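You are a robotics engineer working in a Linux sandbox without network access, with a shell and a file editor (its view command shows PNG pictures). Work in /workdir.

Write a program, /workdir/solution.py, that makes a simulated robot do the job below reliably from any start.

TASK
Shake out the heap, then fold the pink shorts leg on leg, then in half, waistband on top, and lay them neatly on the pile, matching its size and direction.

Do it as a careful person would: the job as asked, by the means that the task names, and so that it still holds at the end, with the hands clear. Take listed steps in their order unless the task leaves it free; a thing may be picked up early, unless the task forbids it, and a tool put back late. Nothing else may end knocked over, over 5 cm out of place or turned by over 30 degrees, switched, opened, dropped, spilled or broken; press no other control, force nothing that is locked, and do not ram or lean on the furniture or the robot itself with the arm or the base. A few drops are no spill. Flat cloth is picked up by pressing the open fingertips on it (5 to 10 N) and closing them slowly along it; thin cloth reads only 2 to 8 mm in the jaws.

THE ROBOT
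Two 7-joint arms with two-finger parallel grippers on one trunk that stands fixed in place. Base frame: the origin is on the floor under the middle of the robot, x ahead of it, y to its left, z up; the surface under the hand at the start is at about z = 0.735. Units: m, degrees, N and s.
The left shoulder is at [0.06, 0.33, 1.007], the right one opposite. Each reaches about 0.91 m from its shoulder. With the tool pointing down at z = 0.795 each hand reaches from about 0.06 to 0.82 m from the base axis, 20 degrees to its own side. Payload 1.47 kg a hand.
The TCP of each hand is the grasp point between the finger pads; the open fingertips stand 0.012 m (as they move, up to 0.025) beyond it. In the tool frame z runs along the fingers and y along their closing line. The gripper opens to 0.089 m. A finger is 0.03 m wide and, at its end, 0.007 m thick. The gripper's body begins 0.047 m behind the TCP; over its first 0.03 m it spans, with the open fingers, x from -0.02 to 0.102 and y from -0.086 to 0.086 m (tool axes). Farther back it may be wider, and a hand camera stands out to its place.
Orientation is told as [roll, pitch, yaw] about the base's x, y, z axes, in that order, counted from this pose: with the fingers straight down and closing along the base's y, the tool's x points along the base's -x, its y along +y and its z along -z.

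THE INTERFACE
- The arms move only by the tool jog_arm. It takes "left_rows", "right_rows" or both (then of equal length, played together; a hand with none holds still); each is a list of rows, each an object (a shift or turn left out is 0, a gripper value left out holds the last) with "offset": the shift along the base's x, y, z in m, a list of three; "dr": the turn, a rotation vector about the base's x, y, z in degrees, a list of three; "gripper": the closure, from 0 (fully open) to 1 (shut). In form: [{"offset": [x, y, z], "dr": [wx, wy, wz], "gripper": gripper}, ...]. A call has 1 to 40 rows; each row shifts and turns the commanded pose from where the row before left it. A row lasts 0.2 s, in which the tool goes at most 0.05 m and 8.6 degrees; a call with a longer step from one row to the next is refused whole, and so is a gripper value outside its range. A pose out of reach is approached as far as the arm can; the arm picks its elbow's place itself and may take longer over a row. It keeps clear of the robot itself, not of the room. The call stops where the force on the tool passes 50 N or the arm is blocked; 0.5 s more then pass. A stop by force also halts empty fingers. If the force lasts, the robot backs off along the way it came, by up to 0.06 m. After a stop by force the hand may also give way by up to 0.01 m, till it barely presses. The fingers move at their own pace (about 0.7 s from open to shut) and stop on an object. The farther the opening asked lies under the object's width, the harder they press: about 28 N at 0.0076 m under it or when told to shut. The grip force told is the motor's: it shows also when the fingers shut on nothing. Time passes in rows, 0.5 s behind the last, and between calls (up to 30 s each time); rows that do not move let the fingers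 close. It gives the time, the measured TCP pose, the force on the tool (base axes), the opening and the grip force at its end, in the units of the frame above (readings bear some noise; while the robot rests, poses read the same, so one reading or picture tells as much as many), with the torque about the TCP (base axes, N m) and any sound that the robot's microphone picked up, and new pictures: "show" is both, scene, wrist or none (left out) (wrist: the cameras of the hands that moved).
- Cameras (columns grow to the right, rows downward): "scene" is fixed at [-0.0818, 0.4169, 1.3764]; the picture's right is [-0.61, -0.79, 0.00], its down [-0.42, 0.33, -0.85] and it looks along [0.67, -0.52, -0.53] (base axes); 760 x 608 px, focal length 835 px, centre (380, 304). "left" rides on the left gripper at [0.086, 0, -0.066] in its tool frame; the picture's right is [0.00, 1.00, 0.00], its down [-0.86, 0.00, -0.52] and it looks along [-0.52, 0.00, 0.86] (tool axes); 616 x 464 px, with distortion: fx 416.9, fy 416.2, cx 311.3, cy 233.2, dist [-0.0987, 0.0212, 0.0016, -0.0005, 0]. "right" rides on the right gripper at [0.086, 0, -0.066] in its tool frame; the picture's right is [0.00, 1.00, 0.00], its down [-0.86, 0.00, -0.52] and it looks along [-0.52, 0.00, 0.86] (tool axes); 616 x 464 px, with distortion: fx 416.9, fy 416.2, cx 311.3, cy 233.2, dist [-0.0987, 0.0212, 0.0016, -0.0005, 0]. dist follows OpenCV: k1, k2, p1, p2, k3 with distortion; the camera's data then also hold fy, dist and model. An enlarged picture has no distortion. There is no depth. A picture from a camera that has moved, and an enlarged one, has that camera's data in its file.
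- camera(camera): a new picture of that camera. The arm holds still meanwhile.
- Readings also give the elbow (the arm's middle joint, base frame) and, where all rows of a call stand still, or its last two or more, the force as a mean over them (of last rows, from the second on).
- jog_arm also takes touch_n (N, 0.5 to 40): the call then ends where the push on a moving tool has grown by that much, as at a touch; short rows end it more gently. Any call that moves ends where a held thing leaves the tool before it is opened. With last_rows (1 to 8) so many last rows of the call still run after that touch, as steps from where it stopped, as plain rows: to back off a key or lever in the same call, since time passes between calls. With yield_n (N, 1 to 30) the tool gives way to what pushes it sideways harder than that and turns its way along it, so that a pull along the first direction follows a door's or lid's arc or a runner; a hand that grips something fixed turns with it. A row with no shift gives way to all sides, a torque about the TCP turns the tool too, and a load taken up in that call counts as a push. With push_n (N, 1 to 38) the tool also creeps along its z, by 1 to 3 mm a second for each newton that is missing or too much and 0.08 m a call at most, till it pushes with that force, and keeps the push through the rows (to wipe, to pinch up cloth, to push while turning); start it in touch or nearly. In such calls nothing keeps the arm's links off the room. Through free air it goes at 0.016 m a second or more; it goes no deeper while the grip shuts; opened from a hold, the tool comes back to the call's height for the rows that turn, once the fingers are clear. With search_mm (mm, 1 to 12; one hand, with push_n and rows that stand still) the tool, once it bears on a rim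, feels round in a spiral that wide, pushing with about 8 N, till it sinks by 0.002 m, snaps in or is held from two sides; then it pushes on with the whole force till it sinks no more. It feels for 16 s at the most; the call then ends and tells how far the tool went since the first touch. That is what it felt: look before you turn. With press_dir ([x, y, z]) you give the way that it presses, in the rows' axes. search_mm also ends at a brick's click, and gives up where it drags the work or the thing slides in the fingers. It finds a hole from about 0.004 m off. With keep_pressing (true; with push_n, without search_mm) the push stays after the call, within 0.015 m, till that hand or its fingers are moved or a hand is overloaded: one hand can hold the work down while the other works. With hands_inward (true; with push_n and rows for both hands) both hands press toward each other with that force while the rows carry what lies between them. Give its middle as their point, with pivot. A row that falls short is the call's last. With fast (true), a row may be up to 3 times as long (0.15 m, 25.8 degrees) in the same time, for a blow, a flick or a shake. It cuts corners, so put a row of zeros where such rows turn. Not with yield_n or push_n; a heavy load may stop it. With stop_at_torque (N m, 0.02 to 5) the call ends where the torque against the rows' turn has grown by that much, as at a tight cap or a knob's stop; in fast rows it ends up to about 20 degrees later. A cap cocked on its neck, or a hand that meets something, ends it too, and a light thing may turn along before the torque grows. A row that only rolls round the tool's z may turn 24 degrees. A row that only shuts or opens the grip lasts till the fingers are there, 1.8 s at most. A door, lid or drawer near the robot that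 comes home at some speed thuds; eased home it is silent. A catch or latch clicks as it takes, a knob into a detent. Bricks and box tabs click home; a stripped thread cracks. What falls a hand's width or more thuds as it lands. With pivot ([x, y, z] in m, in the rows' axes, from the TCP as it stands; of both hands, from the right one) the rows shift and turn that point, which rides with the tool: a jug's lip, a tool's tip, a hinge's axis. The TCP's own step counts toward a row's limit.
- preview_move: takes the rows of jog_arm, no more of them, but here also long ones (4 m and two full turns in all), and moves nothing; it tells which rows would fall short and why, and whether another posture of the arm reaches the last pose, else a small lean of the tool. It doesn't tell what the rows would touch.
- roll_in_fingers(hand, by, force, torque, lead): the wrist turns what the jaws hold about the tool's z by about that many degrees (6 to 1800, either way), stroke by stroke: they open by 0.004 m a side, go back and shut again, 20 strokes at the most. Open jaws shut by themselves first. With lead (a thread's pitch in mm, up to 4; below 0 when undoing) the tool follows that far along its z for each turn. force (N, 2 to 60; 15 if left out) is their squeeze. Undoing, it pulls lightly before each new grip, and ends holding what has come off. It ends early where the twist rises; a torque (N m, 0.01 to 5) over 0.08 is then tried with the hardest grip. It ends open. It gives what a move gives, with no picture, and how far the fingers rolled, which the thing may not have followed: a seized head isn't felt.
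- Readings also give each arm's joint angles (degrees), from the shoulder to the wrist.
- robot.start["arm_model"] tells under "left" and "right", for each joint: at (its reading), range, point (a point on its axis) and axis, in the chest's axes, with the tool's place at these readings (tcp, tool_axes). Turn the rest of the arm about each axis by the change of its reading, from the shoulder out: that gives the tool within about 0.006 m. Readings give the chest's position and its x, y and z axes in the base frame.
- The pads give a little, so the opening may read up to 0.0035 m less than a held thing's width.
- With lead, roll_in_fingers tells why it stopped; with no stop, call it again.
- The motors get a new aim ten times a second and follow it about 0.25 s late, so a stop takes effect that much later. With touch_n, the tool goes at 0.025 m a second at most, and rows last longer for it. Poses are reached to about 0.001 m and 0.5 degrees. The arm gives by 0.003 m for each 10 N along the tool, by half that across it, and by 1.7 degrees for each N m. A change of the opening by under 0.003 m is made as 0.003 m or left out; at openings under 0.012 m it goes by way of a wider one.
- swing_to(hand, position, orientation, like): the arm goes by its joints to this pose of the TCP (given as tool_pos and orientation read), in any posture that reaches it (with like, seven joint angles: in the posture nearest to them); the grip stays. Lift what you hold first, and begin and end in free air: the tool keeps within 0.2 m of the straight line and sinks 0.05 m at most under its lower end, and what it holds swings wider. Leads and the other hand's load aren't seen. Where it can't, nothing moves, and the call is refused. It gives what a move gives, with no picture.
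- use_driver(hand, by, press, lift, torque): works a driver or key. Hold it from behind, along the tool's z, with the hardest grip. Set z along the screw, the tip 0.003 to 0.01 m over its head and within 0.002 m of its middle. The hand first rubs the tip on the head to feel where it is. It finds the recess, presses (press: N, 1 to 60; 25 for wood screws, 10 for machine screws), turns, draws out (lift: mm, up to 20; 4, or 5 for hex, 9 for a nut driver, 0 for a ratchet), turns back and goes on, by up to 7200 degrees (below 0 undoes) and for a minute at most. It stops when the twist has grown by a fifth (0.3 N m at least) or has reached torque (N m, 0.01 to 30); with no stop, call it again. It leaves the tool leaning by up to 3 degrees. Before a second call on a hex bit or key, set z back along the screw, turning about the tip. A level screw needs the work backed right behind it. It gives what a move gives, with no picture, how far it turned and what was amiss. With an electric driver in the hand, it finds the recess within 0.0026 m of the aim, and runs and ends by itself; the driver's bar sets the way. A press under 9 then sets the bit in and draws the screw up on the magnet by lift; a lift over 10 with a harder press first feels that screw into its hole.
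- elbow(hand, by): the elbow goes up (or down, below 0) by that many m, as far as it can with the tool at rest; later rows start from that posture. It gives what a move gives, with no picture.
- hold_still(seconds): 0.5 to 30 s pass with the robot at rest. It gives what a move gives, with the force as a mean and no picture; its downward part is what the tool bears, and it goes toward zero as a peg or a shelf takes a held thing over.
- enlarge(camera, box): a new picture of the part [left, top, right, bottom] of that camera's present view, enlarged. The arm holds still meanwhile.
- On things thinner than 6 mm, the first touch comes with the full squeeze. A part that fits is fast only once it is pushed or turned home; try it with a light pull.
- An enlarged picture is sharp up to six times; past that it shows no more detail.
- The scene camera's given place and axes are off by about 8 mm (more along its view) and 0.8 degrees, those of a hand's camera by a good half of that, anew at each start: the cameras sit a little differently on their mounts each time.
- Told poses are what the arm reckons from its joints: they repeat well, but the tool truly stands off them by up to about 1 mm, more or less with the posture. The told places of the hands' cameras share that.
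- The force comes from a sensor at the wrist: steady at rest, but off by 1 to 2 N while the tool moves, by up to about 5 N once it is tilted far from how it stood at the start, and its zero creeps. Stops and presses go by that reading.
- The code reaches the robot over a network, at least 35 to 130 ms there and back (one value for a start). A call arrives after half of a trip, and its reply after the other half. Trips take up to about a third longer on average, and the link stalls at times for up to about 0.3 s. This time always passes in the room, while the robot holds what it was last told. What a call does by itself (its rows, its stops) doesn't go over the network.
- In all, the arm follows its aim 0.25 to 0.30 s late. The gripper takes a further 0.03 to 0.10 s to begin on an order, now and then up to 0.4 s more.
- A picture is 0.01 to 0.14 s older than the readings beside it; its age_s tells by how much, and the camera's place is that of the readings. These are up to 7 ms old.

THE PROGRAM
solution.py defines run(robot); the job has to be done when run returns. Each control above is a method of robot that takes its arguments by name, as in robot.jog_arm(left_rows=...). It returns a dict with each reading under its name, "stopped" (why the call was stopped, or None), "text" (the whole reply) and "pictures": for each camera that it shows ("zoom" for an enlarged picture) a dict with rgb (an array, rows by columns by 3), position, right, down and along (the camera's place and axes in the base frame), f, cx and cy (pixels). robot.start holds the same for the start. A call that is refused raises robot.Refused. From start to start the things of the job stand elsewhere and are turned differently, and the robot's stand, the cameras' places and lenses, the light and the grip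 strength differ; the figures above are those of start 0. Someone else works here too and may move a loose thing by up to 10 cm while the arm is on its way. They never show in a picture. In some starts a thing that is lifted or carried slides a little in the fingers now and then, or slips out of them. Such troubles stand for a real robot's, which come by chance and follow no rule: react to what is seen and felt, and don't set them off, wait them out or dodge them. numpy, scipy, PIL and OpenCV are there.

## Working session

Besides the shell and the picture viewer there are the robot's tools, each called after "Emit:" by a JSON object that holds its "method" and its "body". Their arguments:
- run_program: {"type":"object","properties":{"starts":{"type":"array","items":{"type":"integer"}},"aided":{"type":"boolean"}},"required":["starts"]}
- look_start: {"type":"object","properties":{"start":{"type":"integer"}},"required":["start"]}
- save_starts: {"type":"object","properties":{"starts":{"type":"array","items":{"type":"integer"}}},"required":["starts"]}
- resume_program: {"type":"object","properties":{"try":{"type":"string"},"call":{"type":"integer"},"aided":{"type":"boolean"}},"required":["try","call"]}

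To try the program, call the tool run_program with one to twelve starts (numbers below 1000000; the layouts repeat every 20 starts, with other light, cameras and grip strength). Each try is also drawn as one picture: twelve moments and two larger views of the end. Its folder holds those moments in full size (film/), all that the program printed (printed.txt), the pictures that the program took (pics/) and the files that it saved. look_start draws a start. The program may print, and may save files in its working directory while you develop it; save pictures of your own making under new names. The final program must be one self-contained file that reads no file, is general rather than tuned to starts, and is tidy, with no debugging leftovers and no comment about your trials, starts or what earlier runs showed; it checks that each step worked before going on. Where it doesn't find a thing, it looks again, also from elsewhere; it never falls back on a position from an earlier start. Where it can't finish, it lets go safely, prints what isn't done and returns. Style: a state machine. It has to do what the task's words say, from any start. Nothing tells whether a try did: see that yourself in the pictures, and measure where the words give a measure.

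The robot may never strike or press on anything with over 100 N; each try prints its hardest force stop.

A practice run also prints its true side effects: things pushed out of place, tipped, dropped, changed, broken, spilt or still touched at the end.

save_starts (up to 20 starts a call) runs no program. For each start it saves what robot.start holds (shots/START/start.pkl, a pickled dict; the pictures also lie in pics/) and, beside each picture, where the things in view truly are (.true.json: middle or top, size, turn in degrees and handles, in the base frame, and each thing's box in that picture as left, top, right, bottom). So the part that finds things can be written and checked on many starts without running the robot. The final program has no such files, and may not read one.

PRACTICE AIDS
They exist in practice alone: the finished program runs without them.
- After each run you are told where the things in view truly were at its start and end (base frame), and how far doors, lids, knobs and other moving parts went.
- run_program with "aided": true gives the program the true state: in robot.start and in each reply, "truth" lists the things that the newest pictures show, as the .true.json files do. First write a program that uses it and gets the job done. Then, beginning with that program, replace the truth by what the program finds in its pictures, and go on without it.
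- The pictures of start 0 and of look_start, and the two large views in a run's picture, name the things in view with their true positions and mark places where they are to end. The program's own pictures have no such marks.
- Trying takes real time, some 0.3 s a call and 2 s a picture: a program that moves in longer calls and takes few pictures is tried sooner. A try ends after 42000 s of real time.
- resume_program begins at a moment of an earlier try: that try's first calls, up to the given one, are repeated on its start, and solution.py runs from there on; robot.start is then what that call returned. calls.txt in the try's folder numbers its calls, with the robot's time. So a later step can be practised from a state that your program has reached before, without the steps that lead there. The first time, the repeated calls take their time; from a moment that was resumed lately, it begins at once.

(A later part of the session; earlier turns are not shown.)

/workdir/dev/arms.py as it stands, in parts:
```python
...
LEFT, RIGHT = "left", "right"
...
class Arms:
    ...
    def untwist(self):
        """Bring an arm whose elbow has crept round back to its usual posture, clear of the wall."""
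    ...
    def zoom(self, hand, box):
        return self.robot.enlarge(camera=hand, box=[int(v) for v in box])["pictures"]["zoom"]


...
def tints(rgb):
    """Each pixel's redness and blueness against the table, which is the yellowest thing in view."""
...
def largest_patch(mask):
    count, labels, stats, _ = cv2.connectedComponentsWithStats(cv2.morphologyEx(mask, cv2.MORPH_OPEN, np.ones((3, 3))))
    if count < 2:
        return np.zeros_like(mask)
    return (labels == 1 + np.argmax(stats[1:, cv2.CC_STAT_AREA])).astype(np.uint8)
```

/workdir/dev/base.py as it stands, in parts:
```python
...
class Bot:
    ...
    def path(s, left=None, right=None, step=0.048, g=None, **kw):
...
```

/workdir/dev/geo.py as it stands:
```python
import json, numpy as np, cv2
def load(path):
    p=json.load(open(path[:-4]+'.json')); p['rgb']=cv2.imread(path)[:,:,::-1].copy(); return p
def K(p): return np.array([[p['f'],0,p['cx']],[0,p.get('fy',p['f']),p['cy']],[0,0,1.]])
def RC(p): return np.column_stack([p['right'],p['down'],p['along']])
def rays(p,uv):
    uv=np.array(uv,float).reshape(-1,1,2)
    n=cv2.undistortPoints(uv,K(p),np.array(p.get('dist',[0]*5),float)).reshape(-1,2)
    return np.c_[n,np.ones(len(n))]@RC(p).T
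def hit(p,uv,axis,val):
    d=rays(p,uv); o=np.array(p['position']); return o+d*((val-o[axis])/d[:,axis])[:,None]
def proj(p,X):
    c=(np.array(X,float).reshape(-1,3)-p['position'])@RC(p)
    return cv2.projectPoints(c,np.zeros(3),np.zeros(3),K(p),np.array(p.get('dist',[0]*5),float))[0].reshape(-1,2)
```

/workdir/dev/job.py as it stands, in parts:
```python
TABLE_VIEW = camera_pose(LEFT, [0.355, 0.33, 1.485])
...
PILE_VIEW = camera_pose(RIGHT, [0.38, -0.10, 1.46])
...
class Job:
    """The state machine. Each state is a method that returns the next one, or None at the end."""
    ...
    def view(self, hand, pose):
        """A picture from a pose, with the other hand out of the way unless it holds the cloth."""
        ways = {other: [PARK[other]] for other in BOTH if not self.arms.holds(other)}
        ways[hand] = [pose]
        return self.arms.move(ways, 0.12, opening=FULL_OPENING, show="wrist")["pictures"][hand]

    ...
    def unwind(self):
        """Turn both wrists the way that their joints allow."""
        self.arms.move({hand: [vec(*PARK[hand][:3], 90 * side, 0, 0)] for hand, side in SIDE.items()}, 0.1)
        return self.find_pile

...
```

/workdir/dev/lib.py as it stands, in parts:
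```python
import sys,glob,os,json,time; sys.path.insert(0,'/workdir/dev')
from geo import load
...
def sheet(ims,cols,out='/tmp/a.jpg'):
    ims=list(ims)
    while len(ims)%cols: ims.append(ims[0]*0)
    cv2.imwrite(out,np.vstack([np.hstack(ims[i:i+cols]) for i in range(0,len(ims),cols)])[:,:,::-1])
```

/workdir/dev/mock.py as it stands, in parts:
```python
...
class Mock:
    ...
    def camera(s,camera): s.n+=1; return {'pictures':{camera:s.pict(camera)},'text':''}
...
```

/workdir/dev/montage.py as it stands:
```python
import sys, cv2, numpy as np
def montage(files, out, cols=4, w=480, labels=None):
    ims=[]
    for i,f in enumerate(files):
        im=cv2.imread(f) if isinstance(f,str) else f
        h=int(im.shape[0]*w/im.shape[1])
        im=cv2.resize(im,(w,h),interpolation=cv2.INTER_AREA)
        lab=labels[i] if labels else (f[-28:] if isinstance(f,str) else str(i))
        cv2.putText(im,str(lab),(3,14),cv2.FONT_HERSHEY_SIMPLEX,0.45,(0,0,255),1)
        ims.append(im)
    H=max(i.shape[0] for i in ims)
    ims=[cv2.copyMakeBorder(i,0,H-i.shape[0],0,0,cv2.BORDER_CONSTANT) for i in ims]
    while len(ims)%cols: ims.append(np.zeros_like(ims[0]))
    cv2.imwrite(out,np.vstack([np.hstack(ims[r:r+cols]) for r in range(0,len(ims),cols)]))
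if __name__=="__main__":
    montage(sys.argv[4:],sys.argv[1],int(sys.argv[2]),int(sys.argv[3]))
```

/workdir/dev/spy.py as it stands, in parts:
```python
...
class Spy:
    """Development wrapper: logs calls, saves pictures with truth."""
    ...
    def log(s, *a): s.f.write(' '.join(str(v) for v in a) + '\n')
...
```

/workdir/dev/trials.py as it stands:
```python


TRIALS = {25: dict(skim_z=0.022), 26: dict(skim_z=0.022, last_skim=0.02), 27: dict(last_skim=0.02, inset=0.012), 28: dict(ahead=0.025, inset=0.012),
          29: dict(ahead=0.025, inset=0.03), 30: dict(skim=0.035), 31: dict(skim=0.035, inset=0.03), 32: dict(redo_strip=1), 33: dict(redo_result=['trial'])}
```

View /tmp/a.jpg

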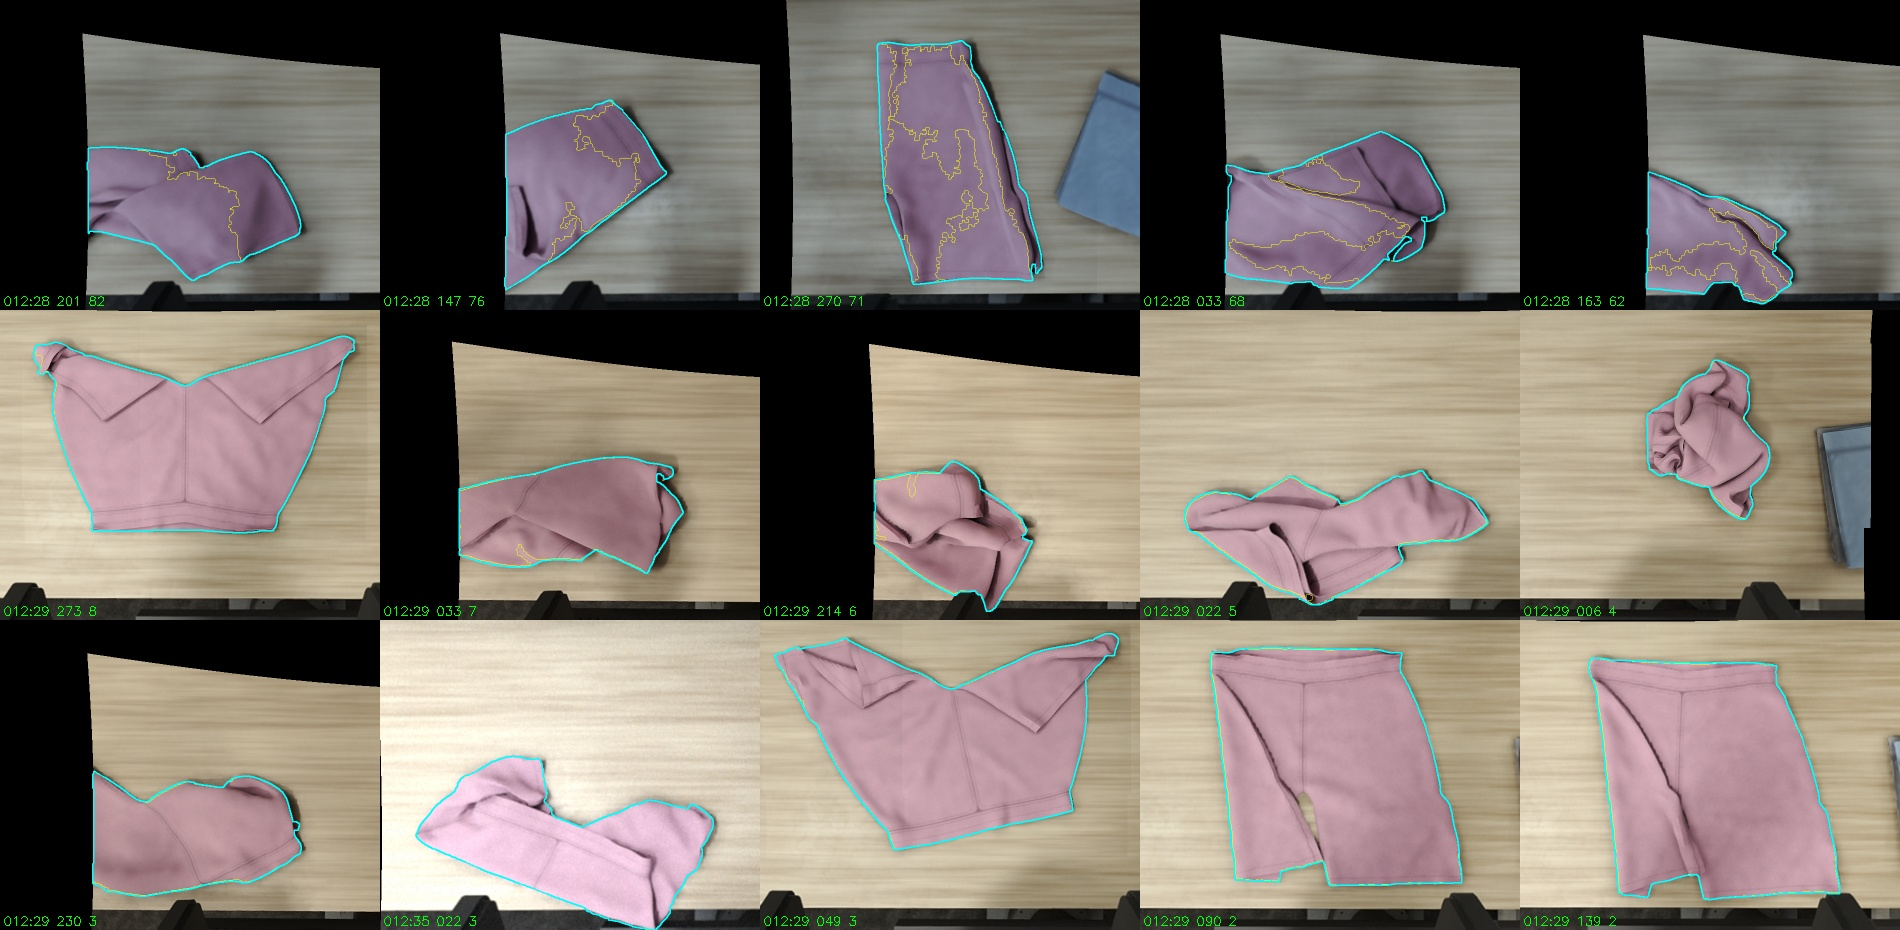

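Emit:
{"method": "save_starts", "body": {"starts": [100,101,102,103,104,105,106,107,108,109,110,111,112,113,114,115,116,117,118,119]}}

```text
shots/100: start.pkl, pics/000_scene.true.json, pics/000_right.true.json, pics/000_left.true.json
shots/101: start.pkl, pics/000_scene.true.json, pics/000_right.true.json, pics/000_left.true.json
shots/102: start.pkl, pics/000_scene.true.json, pics/000_right.true.json, pics/000_left.true.json
shots/103: start.pkl, pics/000_scene.true.json, pics/000_right.true.json, pics/000_left.true.json
shots/104: start.pkl, pics/000_scene.true.json, pics/000_right.true.json, pics/000_left.true.json
shots/105: start.pkl, pics/000_scene.true.json, pics/000_right.true.json, pics/000_left.true.json
shots/106: start.pkl, pics/000_scene.true.json, pics/000_right.true.json, pics/000_left.true.json
shots/107: start.pkl, pics/000_scene.true.json, pics/000_right.true.json, pics/000_left.true.json
shots/108: start.pkl, pics/000_scene.true.json, pics/000_right.true.json, pics/000_left.true.json
shots/109: start.pkl, pics/000_scene.true.json, pics/000_right.true.json, pics/000_left.true.json
shots/110: start.pkl, pics/000_scene.true.json, pics/000_right.true.json, pics/000_left.true.json
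shots/111: start.pkl, pics/000_scene.true.json, pics/000_right.true.json, pics/000_left.true.json
shots/112: start.pkl, pics/000_scene.true.json, pics/000_right.true.json, pics/000_left.true.json
shots/113: start.pkl, pics/000_scene.true.json, pics/000_right.true.json, pics/000_left.true.json
shots/114: start.pkl, pics/000_scene.true.json, pics/000_right.true.json, pics/000_left.true.json
shots/115: start.pkl, pics/000_scene.true.json, pics/000_right.true.json, pics/000_left.true.json
shots/116: start.pkl, pics/000_scene.true.json, pics/000_right.true.json, pics/000_left.true.json
shots/117: start.pkl, pics/000_scene.true.json, pics/000_right.true.json, pics/000_left.true.json
shots/118: start.pkl, pics/000_scene.true.json, pics/000_right.true.json, pics/000_left.true.json
shots/119: start.pkl, pics/000_scene.true.json, pics/000_right.true.json, pics/000_left.true.json
```

Emit:
{"method": "save_starts", "body": {"starts": [120,121,122,123,124,125,126,127,128,129,130,131,132,133,134,135,136,137,138,139]}}

```text
shots/120: start.pkl, pics/000_scene.true.json, pics/000_right.true.json, pics/000_left.true.json
shots/121: start.pkl, pics/000_scene.true.json, pics/000_right.true.json, pics/000_left.true.json
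shots/122: start.pkl, pics/000_scene.true.json, pics/000_right.true.json, pics/000_left.true.json
shots/123: start.pkl, pics/000_scene.true.json, pics/000_right.true.json, pics/000_left.true.json
shots/124: start.pkl, pics/000_scene.true.json, pics/000_right.true.json, pics/000_left.true.json
shots/125: start.pkl, pics/000_scene.true.json, pics/000_right.true.json, pics/000_left.true.json
shots/126: start.pkl, pics/000_scene.true.json, pics/000_right.true.json, pics/000_left.true.json
shots/127: start.pkl, pics/000_scene.true.json, pics/000_right.true.json, pics/000_left.true.json
shots/128: start.pkl, pics/000_scene.true.json, pics/000_right.true.json, pics/000_left.true.json
shots/129: start.pkl, pics/000_scene.true.json, pics/000_right.true.json, pics/000_left.true.json
shots/130: start.pkl, pics/000_scene.true.json, pics/000_right.true.json, pics/000_left.true.json
shots/131: start.pkl, pics/000_scene.true.json, pics/000_right.true.json, pics/000_left.true.json
shots/132: start.pkl, pics/000_scene.true.json, pics/000_right.true.json, pics/000_left.true.json
shots/133: start.pkl, pics/000_scene.true.json, pics/000_right.true.json, pics/000_left.true.json
shots/134: start.pkl, pics/000_scene.true.json, pics/000_right.true.json, pics/000_left.true.json
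shots/135: start.pkl, pics/000_scene.true.json, pics/000_right.true.json, pics/000_left.true.json
shots/136: start.pkl, pics/000_scene.true.json, pics/000_right.true.json, pics/000_left.true.json
shots/137: start.pkl, pics/000_scene.true.json, pics/000_right.true.json, pics/000_left.true.json
shots/138: start.pkl, pics/000_scene.true.json, pics/000_right.true.json, pics/000_left.true.json
shots/139: start.pkl, pics/000_scene.true.json, pics/000_right.true.json, pics/000_left.true.json
```

```bash
cd /workdir; cat > /tmp/c4.py <<'E'
import sys,pickle; sys.path.insert(0,'/workdir/dev')
from lib import *
ims=[]
for s in range(100,140):
  d=pickle.load(open(f'shots/{s}/start.pkl','rb'))
  for c in ('right','left'):
    rgb=d['pictures'][c]['rgb']; im=rgb.copy(); a,b=tints(rgb); txt=f'{s}{c[0]}'
    for fn,col in ((is_pink,(0,255,0)),(is_blue,(255,255,0))):
        m=largest_patch(fn(rgb)); cv2.drawContours(im,cv2.findContours(m,cv2.RETR_LIST,cv2.CHAIN_APPROX_NONE)[0],-1,col,3)
        if m.sum()>3000:
            k=cv2.erode(m,np.ones((9,9)))>0
            if k.any(): txt+=' %.2f'%np.percentile((b+0.6*a)[k] if fn is is_pink else a[k],5 if fn is is_pink else 95)
    im=cv2.resize(im,(196,148),interpolation=cv2.INTER_AREA); cv2.putText(im,txt,(2,142),0,0.45,(255,0,0),1); ims.append(im)
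sheet(ims,10)
E
python3 /tmp/c4.py
```

```text
(no output)
```

View /tmp/a.jpg

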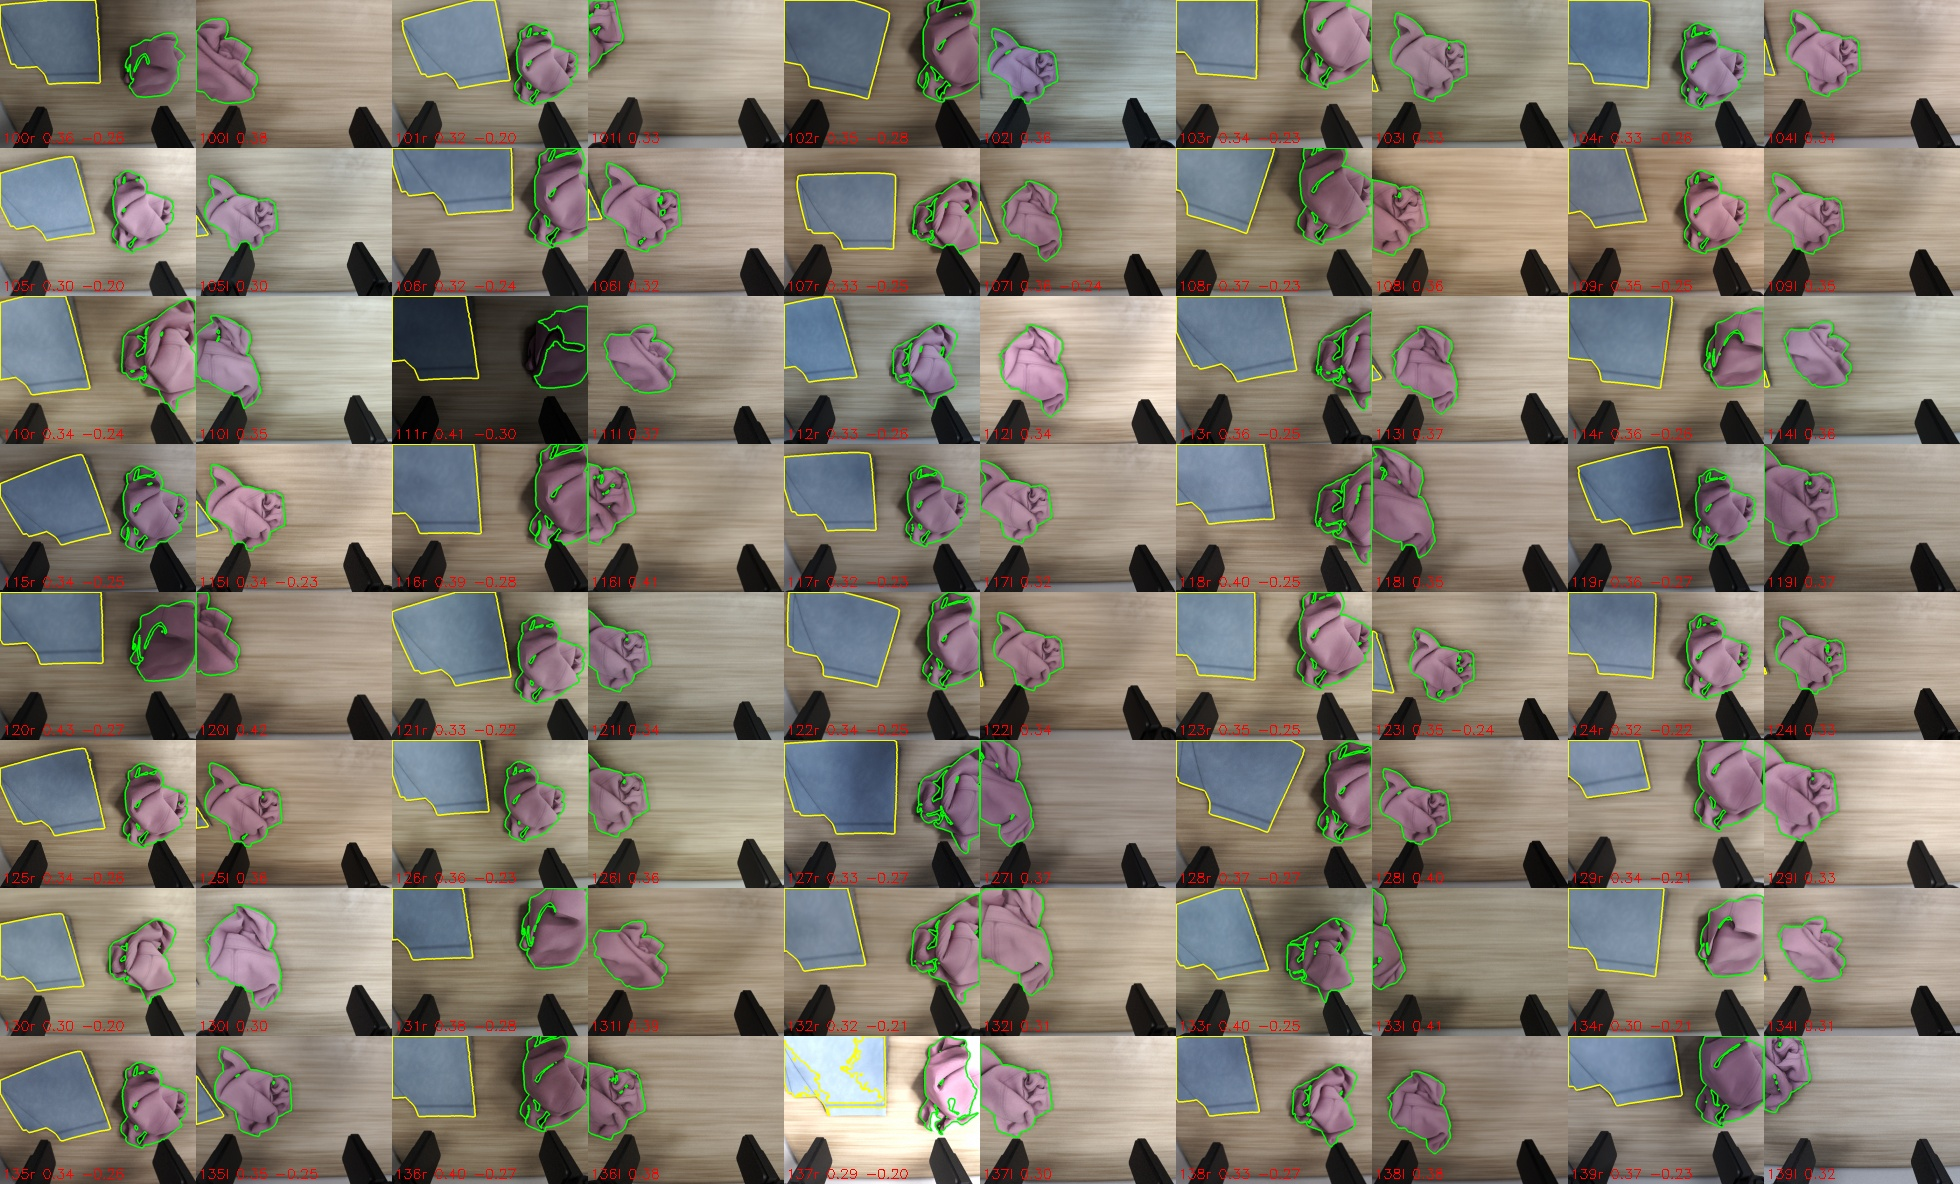

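```bash
cd /workdir; cat > /tmp/c5.py <<'E'
import glob,cv2,numpy as np,os
for d in sorted(glob.glob('runs/012_start*')):
    for c in ('left','right','zoom'):
        v=[(os.path.basename(f)[:3],cv2.imread(f)) for f in sorted(glob.glob(d+f'/my/*{c}.png'))]
        if not v: continue
        m=np.array([np.percentile(i.max(2),60) for n,i in v]); sat=np.array([(i.max(2)>=253).mean() for n,i in v]); med=np.median(m)
        print(d[-2:],c,len(v),'med',med,'sat %.2f'%np.median(sat),' '.join(f'{n}:{int(x)}/{s:.2f}' for (n,_),x,s in zip(v,m,sat) if abs(np.log(x/med))>0.3)[:150])
E
python3 /tmp/c5.py
```

```text
24 left 20 med 145.5 sat 0.00 095:107/0.00
24 right 20 med 126.0 sat 0.00 107:92/0.00
24 zoom 14 med 162.5 sat 0.00 
25 left 20 med 151.5 sat 0.00 102:213/0.00
25 right 20 med 138.5 sat 0.00 107:97/0.00
25 zoom 16 med 160.0 sat 0.00 
26 left 34 med 143.5 sat 0.00 
26 right 34 med 140.0 sat 0.00 096:198/0.00 110:103/0.00 250:194/0.00
26 zoom 32 med 165.5 sat 0.00 
27 left 30 med 147.5 sat 0.00 186:100/0.00 193:200/0.00
27 right 30 med 132.5 sat 0.00 198:89/0.00
27 zoom 24 med 162.5 sat 0.00 
28 left 32 med 132.0 sat 0.00 
28 right 35 med 120.0 sat 0.00 261:81/0.00 274:70/0.00 278:77/0.00
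28 zoom 29 med 153.0 sat 0.00 
29 left 24 med 181.0 sat 0.00 
29 right 24 med 147.0 sat 0.00 
29 zoom 38 med 185.0 sat 0.00 
30 left 33 med 172.0 sat 0.00 
30 right 33 med 156.0 sat 0.00 
30 zoom 25 med 188.0 sat 0.00 
31 left 24 med 161.0 sat 0.00 
31 right 24 med 151.0 sat 0.00 
31 zoom 37 med 144.0 sat 0.00 
32 left 82 med 165.0 sat 0.00 
32 right 82 med 164.0 sat 0.00 
33 left 33 med 172.0 sat 0.00 
33 right 30 med 137.5 sat 0.00 
33 zoom 46 med 184.5 sat 0.00 
34 left 20 med 147.5 sat 0.00 
34 right 20 med 130.5 sat 0.00 106:88/0.00
34 zoom 13 med 143.0 sat 0.00 
35 left 20 med 186.5 sat 0.00 
35 right 20 med 193.0 sat 0.00 111:141/0.00
35 zoom 16 med 202.5 sat 0.00 
```

```bash
cd /workdir; cat > /tmp/tail.py <<'E'

def run(robot):
    spy = Spy(robot); job = Job(spy); job.unwind(); job.arms.untwist()
    for k in range(2):
        p = job.view(RIGHT, PILE_VIEW); job.arms.zoom(RIGHT, [300, 80, 560, 300])
        for i in range(3): spy.camera(camera='right'); spy.hold_still(seconds=1)
        job.view(LEFT, TABLE_VIEW); job.arms.untwist()
        for i in range(2): spy.camera(camera='left')
E
cat dev/arms.py dev/sight.py dev/job.py dev/trials.py dev/spy.py /tmp/tail.py > solution.py
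```

```text
(no output)
```

Emit:
{"method": "run_program", "body": {"starts": [111,137,24,102], "aided": true}}

```text
start 111: the program ran to its end; ended at 25 s after 31 calls; force stops 0; side effects: none; picture: runs/015_start111/film.png
truly, at the start (base frame, m): pink pyjama shorts middle [0.497, 0.094, 0.768], its own corners (two of the hem, then the upper outer ends) [[0.487, 0.048, 0.736], [0.616, 0.057, 0.736], [0.615, 0.162, 0.74], [0.467, 0.187, 0.737]], the middle of its top edge [0.573, 0.114, 0.736], 18% lying open; folded shorts middle [0.466, -0.314, 0.759], turned -87.0 degrees; folded shorts middle [0.458, -0.315, 0.743], turned -89.0 degrees
truly, at the end (base frame, m): pink pyjama shorts middle [0.497, 0.094, 0.768], its own corners (two of the hem, then the upper outer ends) [[0.487, 0.048, 0.736], [0.616, 0.057, 0.736], [0.615, 0.162, 0.74], [0.467, 0.187, 0.737]], the middle of its top edge [0.573, 0.114, 0.736], 18% lying open; folded shorts middle [0.466, -0.314, 0.759], turned -87.0 degrees; folded shorts middle [0.458, -0.315, 0.743], turned -89.0 degrees

start 137: the program ran to its end; ended at 23 s after 31 calls; force stops 0; side effects: none; picture: runs/015_start137/film.png
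truly, at the start (base frame, m): pink pyjama shorts middle [0.509, 0.087, 0.769], its own corners (two of the hem, then the upper outer ends) [[0.465, 0.066, 0.736], [0.577, 0.055, 0.736], [0.587, 0.049, 0.761], [0.47, 0.049, 0.757]], the middle of its top edge [0.592, 0.088, 0.779], 18% lying open; folded shorts middle [0.462, -0.277, 0.759], turned -89.0 degrees; folded shorts middle [0.454, -0.28, 0.743], turned -91.0 degrees
truly, at the end (base frame, m): pink pyjama shorts middle [0.509, 0.087, 0.769], its own corners (two of the hem, then the upper outer ends) [[0.465, 0.066, 0.736], [0.577, 0.055, 0.736], [0.587, 0.049, 0.761], [0.47, 0.049, 0.757]], the middle of its top edge [0.592, 0.088, 0.779], 18% lying open; folded shorts middle [0.462, -0.277, 0.759], turned -89.0 degrees; folded shorts middle [0.454, -0.28, 0.743], turned -91.0 degrees

start 24: the program ran to its end; ended at 23 s after 31 calls; force stops 0; side effects: none; picture: runs/015_start24/film.png
truly, at the start (base frame, m): pink pyjama shorts middle [0.509, 0.087, 0.769], its own corners (two of the hem, then the upper outer ends) [[0.465, 0.066, 0.736], [0.577, 0.055, 0.736], [0.587, 0.05, 0.761], [0.47, 0.049, 0.757]], the middle of its top edge [0.592, 0.088, 0.779], 18% lying open; folded shorts middle [0.426, -0.263, 0.759], turned -95.0 degrees; folded shorts middle [0.419, -0.257, 0.743], turned -98.0 degrees
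truly, at the end (base frame, m): pink pyjama shorts middle [0.509, 0.087, 0.769], its own corners (two of the hem, then the upper outer ends) [[0.465, 0.066, 0.736], [0.577, 0.055, 0.736], [0.587, 0.05, 0.761], [0.47, 0.049, 0.757]], the middle of its top edge [0.592, 0.088, 0.779], 18% lying open; folded shorts middle [0.426, -0.263, 0.759], turned -95.0 degrees; folded shorts middle [0.419, -0.257, 0.743], turned -98.0 degrees

start 102: the program ran to its end; ended at 21 s after 28 calls; force stops 0; side effects: none; picture: runs/015_start102/film.png
truly, at the start (base frame, m): pink pyjama shorts middle [0.509, 0.087, 0.769], its own corners (two of the hem, then the upper outer ends) [[0.465, 0.066, 0.736], [0.577, 0.055, 0.736], [0.587, 0.049, 0.761], [0.47, 0.049, 0.757]], the middle of its top edge [0.592, 0.088, 0.779], 18% lying open; folded shorts middle [0.492, -0.277, 0.759], turned -104.0 degrees; folded shorts middle [0.492, -0.266, 0.743], turned -107.0 degrees
truly, at the end (base frame, m): pink pyjama shorts middle [0.509, 0.087, 0.769], its own corners (two of the hem, then the upper outer ends) [[0.465, 0.066, 0.736], [0.577, 0.055, 0.736], [0.587, 0.049, 0.761], [0.47, 0.049, 0.757]], the middle of its top edge [0.592, 0.088, 0.779], 18% lying open; folded shorts middle [0.492, -0.277, 0.759], turned -104.0 degrees; folded shorts middle [0.492, -0.266, 0.743], turned -107.0 degrees
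```

```bash
cd /workdir; python3 dev/montage.py /tmp/a.jpg 10 190 $(for s in 111 137; do ls runs/015_start$s/pics/000_right.png runs/015_start$s/my/*.png | head -20; done); grep -A2 "swing_to" runs/015_start*/log.txt | grep -v "^--" | cut -c1-200 | head -20
```

```text
runs/015_start111/log.txt:#16 untwist swing_to t=14.7 real=31 
runs/015_start111/log.txt-    l [0.3158, 0.3303, 1.3839] [180, 31, 0] w 0.0887 F [-0.3, 0.2, 0.0] q [26, -39, -6, 85, -14, 103, 13] e [-0.06, 0.4, 1.27]
runs/015_start111/log.txt-    r [0.4198, -0.1397, 1.05] [-180, 0, 0] w 0.0887 F [0.0, 0.3, 0.2] q [24, -13, 3, 117, 0, 76, 27] e [0.04, -0.34, 1.3]
runs/015_start137/log.txt:#5 untwist swing_to t=4.5 real=10 
runs/015_start137/log.txt-    l [0.4199, 0.5202, 1.0504] [90, 0, 0] w 0.0889 F [0.0, -0.1, 0.0] q [38, -27, -54, 117, -22, 80, -97] e [0.0, 0.43, 1.28]
runs/015_start137/log.txt-    r [0.4196, -0.1397, 1.05] [-180, 0, 0] w 0.0889 F [0.6, -0.1, -0.1] q [24, -14, 3, 117, 1, 76, 27] e [0.04, -0.34, 1.3]
runs/015_start24/log.txt:#5 untwist swing_to t=5.5 real=11 
runs/015_start24/log.txt-    l [0.421, 0.5185, 1.0501] [90, 0, 0] w 0.089 F [0.0, -0.1, 0.3] q [8, -16, -30, 118, -8, 76, -110] e [0.02, 0.36, 1.3]
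runs/015_start24/log.txt-    r [0.42, -0.1402, 1.0502] [-180, 0, 0] w 0.089 F [0.1, -0.3, 0.2] q [24, -14, 2, 118, 0, 75, 27] e [0.04, -0.34, 1.3]
```

View /tmp/a.jpg

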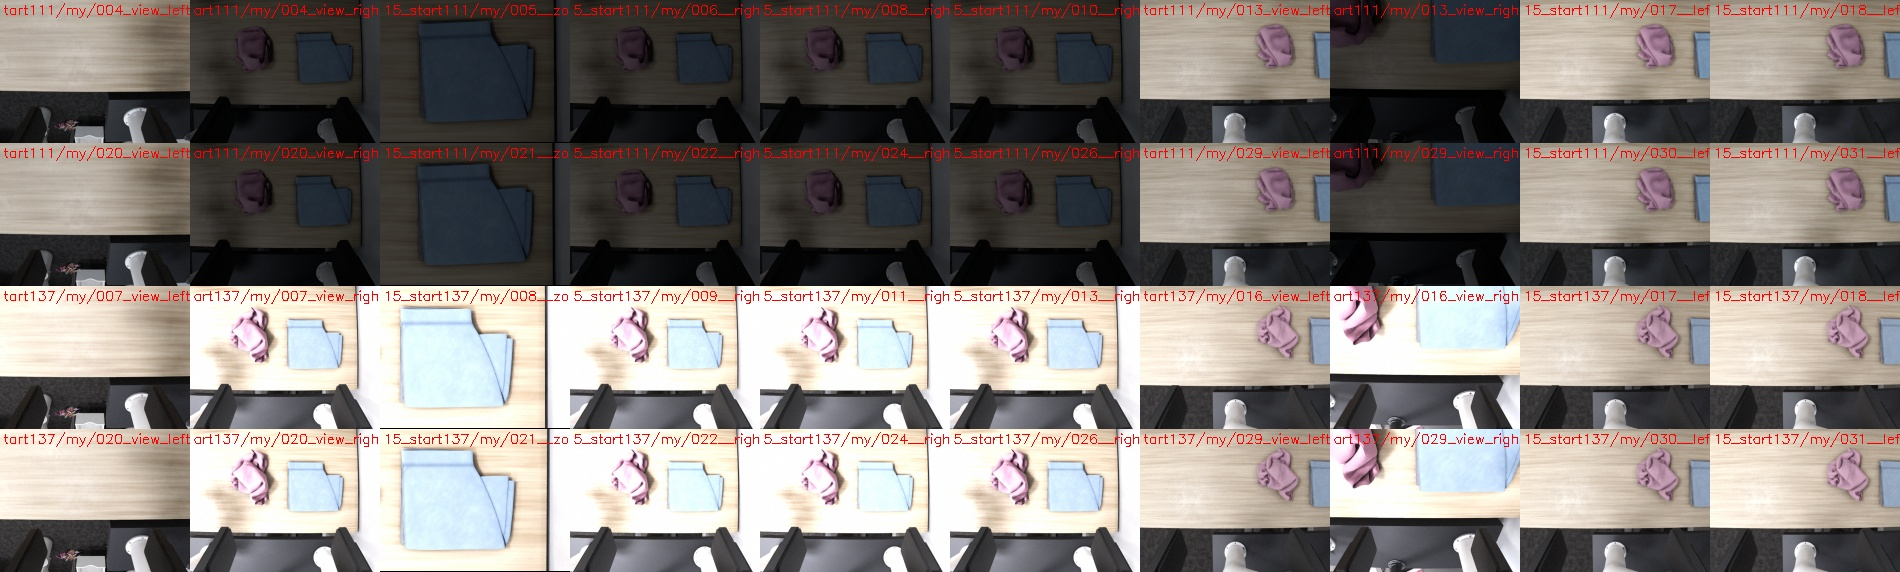

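Emit:
{"method": "save_starts", "body": {"starts": [140,141,142,143,144,145,146,147,148,149,150,151,152,153,154,155,156,157,158,159]}}

```text
shots/140: start.pkl, pics/000_scene.true.json, pics/000_right.true.json, pics/000_left.true.json
shots/141: start.pkl, pics/000_scene.true.json, pics/000_right.true.json, pics/000_left.true.json
shots/142: start.pkl, pics/000_scene.true.json, pics/000_right.true.json, pics/000_left.true.json
shots/143: start.pkl, pics/000_scene.true.json, pics/000_right.true.json, pics/000_left.true.json
shots/144: start.pkl, pics/000_scene.true.json, pics/000_right.true.json, pics/000_left.true.json
shots/145: start.pkl, pics/000_scene.true.json, pics/000_right.true.json, pics/000_left.true.json
shots/146: start.pkl, pics/000_scene.true.json, pics/000_right.true.json, pics/000_left.true.json
shots/147: start.pkl, pics/000_scene.true.json, pics/000_right.true.json, pics/000_left.true.json
shots/148: start.pkl, pics/000_scene.true.json, pics/000_right.true.json, pics/000_left.true.json
shots/149: start.pkl, pics/000_scene.true.json, pics/000_right.true.json, pics/000_left.true.json
shots/150: start.pkl, pics/000_scene.true.json, pics/000_right.true.json, pics/000_left.true.json
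shots/151: start.pkl, pics/000_scene.true.json, pics/000_right.true.json, pics/000_left.true.json
shots/152: start.pkl, pics/000_scene.true.json, pics/000_right.true.json, pics/000_left.true.json
shots/153: start.pkl, pics/000_scene.true.json, pics/000_right.true.json, pics/000_left.true.json
shots/154: start.pkl, pics/000_scene.true.json, pics/000_right.true.json, pics/000_left.true.json
shots/155: start.pkl, pics/000_scene.true.json, pics/000_right.true.json, pics/000_left.true.json
shots/156: start.pkl, pics/000_scene.true.json, pics/000_right.true.json, pics/000_left.true.json
shots/157: start.pkl, pics/000_scene.true.json, pics/000_right.true.json, pics/000_left.true.json
shots/158: start.pkl, pics/000_scene.true.json, pics/000_right.true.json, pics/000_left.true.json
shots/159: start.pkl, pics/000_scene.true.json, pics/000_right.true.json, pics/000_left.true.json
```

Emit:
{"method": "save_starts", "body": {"starts": [160,161,162,163,164,165,166,167,168,169,170,171,172,173,174,175,176,177,178,179]}}

```text
shots/160: start.pkl, pics/000_scene.true.json, pics/000_right.true.json, pics/000_left.true.json
shots/161: start.pkl, pics/000_scene.true.json, pics/000_right.true.json, pics/000_left.true.json
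shots/162: start.pkl, pics/000_scene.true.json, pics/000_right.true.json, pics/000_left.true.json
shots/163: start.pkl, pics/000_scene.true.json, pics/000_right.true.json, pics/000_left.true.json
shots/164: start.pkl, pics/000_scene.true.json, pics/000_right.true.json, pics/000_left.true.json
shots/165: start.pkl, pics/000_scene.true.json, pics/000_right.true.json, pics/000_left.true.json
shots/166: start.pkl, pics/000_scene.true.json, pics/000_right.true.json, pics/000_left.true.json
shots/167: start.pkl, pics/000_scene.true.json, pics/000_right.true.json, pics/000_left.true.json
shots/168: start.pkl, pics/000_scene.true.json, pics/000_right.true.json, pics/000_left.true.json
shots/169: start.pkl, pics/000_scene.true.json, pics/000_right.true.json, pics/000_left.true.json
shots/170: start.pkl, pics/000_scene.true.json, pics/000_right.true.json, pics/000_left.true.json
shots/171: start.pkl, pics/000_scene.true.json, pics/000_right.true.json, pics/000_left.true.json
shots/172: start.pkl, pics/000_scene.true.json, pics/000_right.true.json, pics/000_left.true.json
shots/173: start.pkl, pics/000_scene.true.json, pics/000_right.true.json, pics/000_left.true.json
shots/174: start.pkl, pics/000_scene.true.json, pics/000_right.true.json, pics/000_left.true.json
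shots/175: start.pkl, pics/000_scene.true.json, pics/000_right.true.json, pics/000_left.true.json
shots/176: start.pkl, pics/000_scene.true.json, pics/000_right.true.json, pics/000_left.true.json
shots/177: start.pkl, pics/000_scene.true.json, pics/000_right.true.json, pics/000_left.true.json
shots/178: start.pkl, pics/000_scene.true.json, pics/000_right.true.json, pics/000_left.true.json
shots/179: start.pkl, pics/000_scene.true.json, pics/000_right.true.json, pics/000_left.true.json
```

Emit:
{"method": "save_starts", "body": {"starts": [180,181,182,183,184,185,186,187,188,189,190,191,192,193,194,195,196,197,198,199]}}

```text
shots/180: start.pkl, pics/000_scene.true.json, pics/000_right.true.json, pics/000_left.true.json
shots/181: start.pkl, pics/000_scene.true.json, pics/000_right.true.json, pics/000_left.true.json
shots/182: start.pkl, pics/000_scene.true.json, pics/000_right.true.json, pics/000_left.true.json
shots/183: start.pkl, pics/000_scene.true.json, pics/000_right.true.json, pics/000_left.true.json
shots/184: start.pkl, pics/000_scene.true.json, pics/000_right.true.json, pics/000_left.true.json
shots/185: start.pkl, pics/000_scene.true.json, pics/000_right.true.json, pics/000_left.true.json
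shots/186: start.pkl, pics/000_scene.true.json, pics/000_right.true.json, pics/000_left.true.json
shots/187: start.pkl, pics/000_scene.true.json, pics/000_right.true.json, pics/000_left.true.json
shots/188: start.pkl, pics/000_scene.true.json, pics/000_right.true.json, pics/000_left.true.json
shots/189: start.pkl, pics/000_scene.true.json, pics/000_right.true.json, pics/000_left.true.json
shots/190: start.pkl, pics/000_scene.true.json, pics/000_right.true.json, pics/000_left.true.json
shots/191: start.pkl, pics/000_scene.true.json, pics/000_right.true.json, pics/000_left.true.json
shots/192: start.pkl, pics/000_scene.true.json, pics/000_right.true.json, pics/000_left.true.json
shots/193: start.pkl, pics/000_scene.true.json, pics/000_right.true.json, pics/000_left.true.json
shots/194: start.pkl, pics/000_scene.true.json, pics/000_right.true.json, pics/000_left.true.json
shots/195: start.pkl, pics/000_scene.true.json, pics/000_right.true.json, pics/000_left.true.json
shots/196: start.pkl, pics/000_scene.true.json, pics/000_right.true.json, pics/000_left.true.json
shots/197: start.pkl, pics/000_scene.true.json, pics/000_right.true.json, pics/000_left.true.json
shots/198: start.pkl, pics/000_scene.true.json, pics/000_right.true.json, pics/000_left.true.json
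shots/199: start.pkl, pics/000_scene.true.json, pics/000_right.true.json, pics/000_left.true.json
```

Emit:
{"method": "save_starts", "body": {"starts": [200,201,202,203,204,205,206,207,208,209,210,211,212,213,214,215,216,217,218,219]}}

```text
shots/200: start.pkl, pics/000_scene.true.json, pics/000_right.true.json, pics/000_left.true.json
shots/201: start.pkl, pics/000_scene.true.json, pics/000_right.true.json, pics/000_left.true.json
shots/202: start.pkl, pics/000_scene.true.json, pics/000_right.true.json, pics/000_left.true.json
shots/203: start.pkl, pics/000_scene.true.json, pics/000_right.true.json, pics/000_left.true.json
shots/204: start.pkl, pics/000_scene.true.json, pics/000_right.true.json, pics/000_left.true.json
shots/205: start.pkl, pics/000_scene.true.json, pics/000_right.true.json, pics/000_left.true.json
shots/206: start.pkl, pics/000_scene.true.json, pics/000_right.true.json, pics/000_left.true.json
shots/207: start.pkl, pics/000_scene.true.json, pics/000_right.true.json, pics/000_left.true.json
shots/208: start.pkl, pics/000_scene.true.json, pics/000_right.true.json, pics/000_left.true.json
shots/209: start.pkl, pics/000_scene.true.json, pics/000_right.true.json, pics/000_left.true.json
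shots/210: start.pkl, pics/000_scene.true.json, pics/000_right.true.json, pics/000_left.true.json
shots/211: start.pkl, pics/000_scene.true.json, pics/000_right.true.json, pics/000_left.true.json
shots/212: start.pkl, pics/000_scene.true.json, pics/000_right.true.json, pics/000_left.true.json
shots/213: start.pkl, pics/000_scene.true.json, pics/000_right.true.json, pics/000_left.true.json
shots/214: start.pkl, pics/000_scene.true.json, pics/000_right.true.json, pics/000_left.true.json
shots/215: start.pkl, pics/000_scene.true.json, pics/000_right.true.json, pics/000_left.true.json
shots/216: start.pkl, pics/000_scene.true.json, pics/000_right.true.json, pics/000_left.true.json
shots/217: start.pkl, pics/000_scene.true.json, pics/000_right.true.json, pics/000_left.true.json
shots/218: start.pkl, pics/000_scene.true.json, pics/000_right.true.json, pics/000_left.true.json
shots/219: start.pkl, pics/000_scene.true.json, pics/000_right.true.json, pics/000_left.true.json
```

```bash
cd /workdir; cat > /tmp/c6.py <<'E'
import sys,pickle; sys.path.insert(0,'/workdir/dev')
from lib import *
R=[]
for s in list(range(20))+list(range(100,220)):
  d=pickle.load(open(f'shots/{s}/start.pkl','rb'))
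  for c in ('right','left','scene'):
    rgb=d['pictures'][c]['rgb']; g=rgb.astype(np.float32).mean(2)
    R.append((np.percentile(rgb.max(2),75),(rgb.max(2)>=253).mean(),np.median(abs(g-cv2.medianBlur(g,3))),s,c,rgb))
for c in ('right','left','scene'):
    v=sorted([r for r in R if r[4]==c],key=lambda r:r[0]); print(c,'dark',[(r[3],int(r[0])) for r in v[:7]],'\n  bright',[(r[3],int(r[0]),round(float(r[1]),2)) for r in v[-8:]])
v=sorted([r for r in R if r[4]!='scene'],key=lambda r:r[0]); ims=[]
for r in v[:8]+v[-8:]:
    im=cv2.resize(r[5],(308,232),interpolation=cv2.INTER_AREA); cv2.putText(im,f'{r[3]}{r[4][0]}',(2,222),0,0.6,(255,0,0),2); ims.append(im)
sheet(ims,4)
E
python3 /tmp/c6.py
```

```text
right dark [(111, 56), (100, 119), (102, 119), (150, 120), (120, 123), (187, 124), (199, 124)] 
  bright [(6, 180, 0.0), (17, 182, 0.0), (105, 184, 0.0), (176, 188, 0.0), (194, 190, 0.0), (4, 191, 0.0), (1, 198, 0.0), (137, 255, 0.46)]
left dark [(11, 127), (193, 136), (197, 136), (211, 141), (196, 142), (194, 146), (18, 147)] 
  bright [(16, 200, 0.0), (186, 201, 0.0), (185, 204, 0.06), (171, 209, 0.0), (205, 210, 0.0), (156, 211, 0.0), (112, 218, 0.0), (129, 218, 0.0)]
scene dark [(3, 118), (111, 119), (193, 123), (185, 125), (173, 127), (196, 127), (141, 138)] 
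  bright [(17, 202, 0.0), (156, 205, 0.03), (202, 205, 0.07), (218, 205, 0.01), (184, 210, 0.0), (129, 212, 0.03), (171, 219, 0.01), (120, 229, 0.08)]
```

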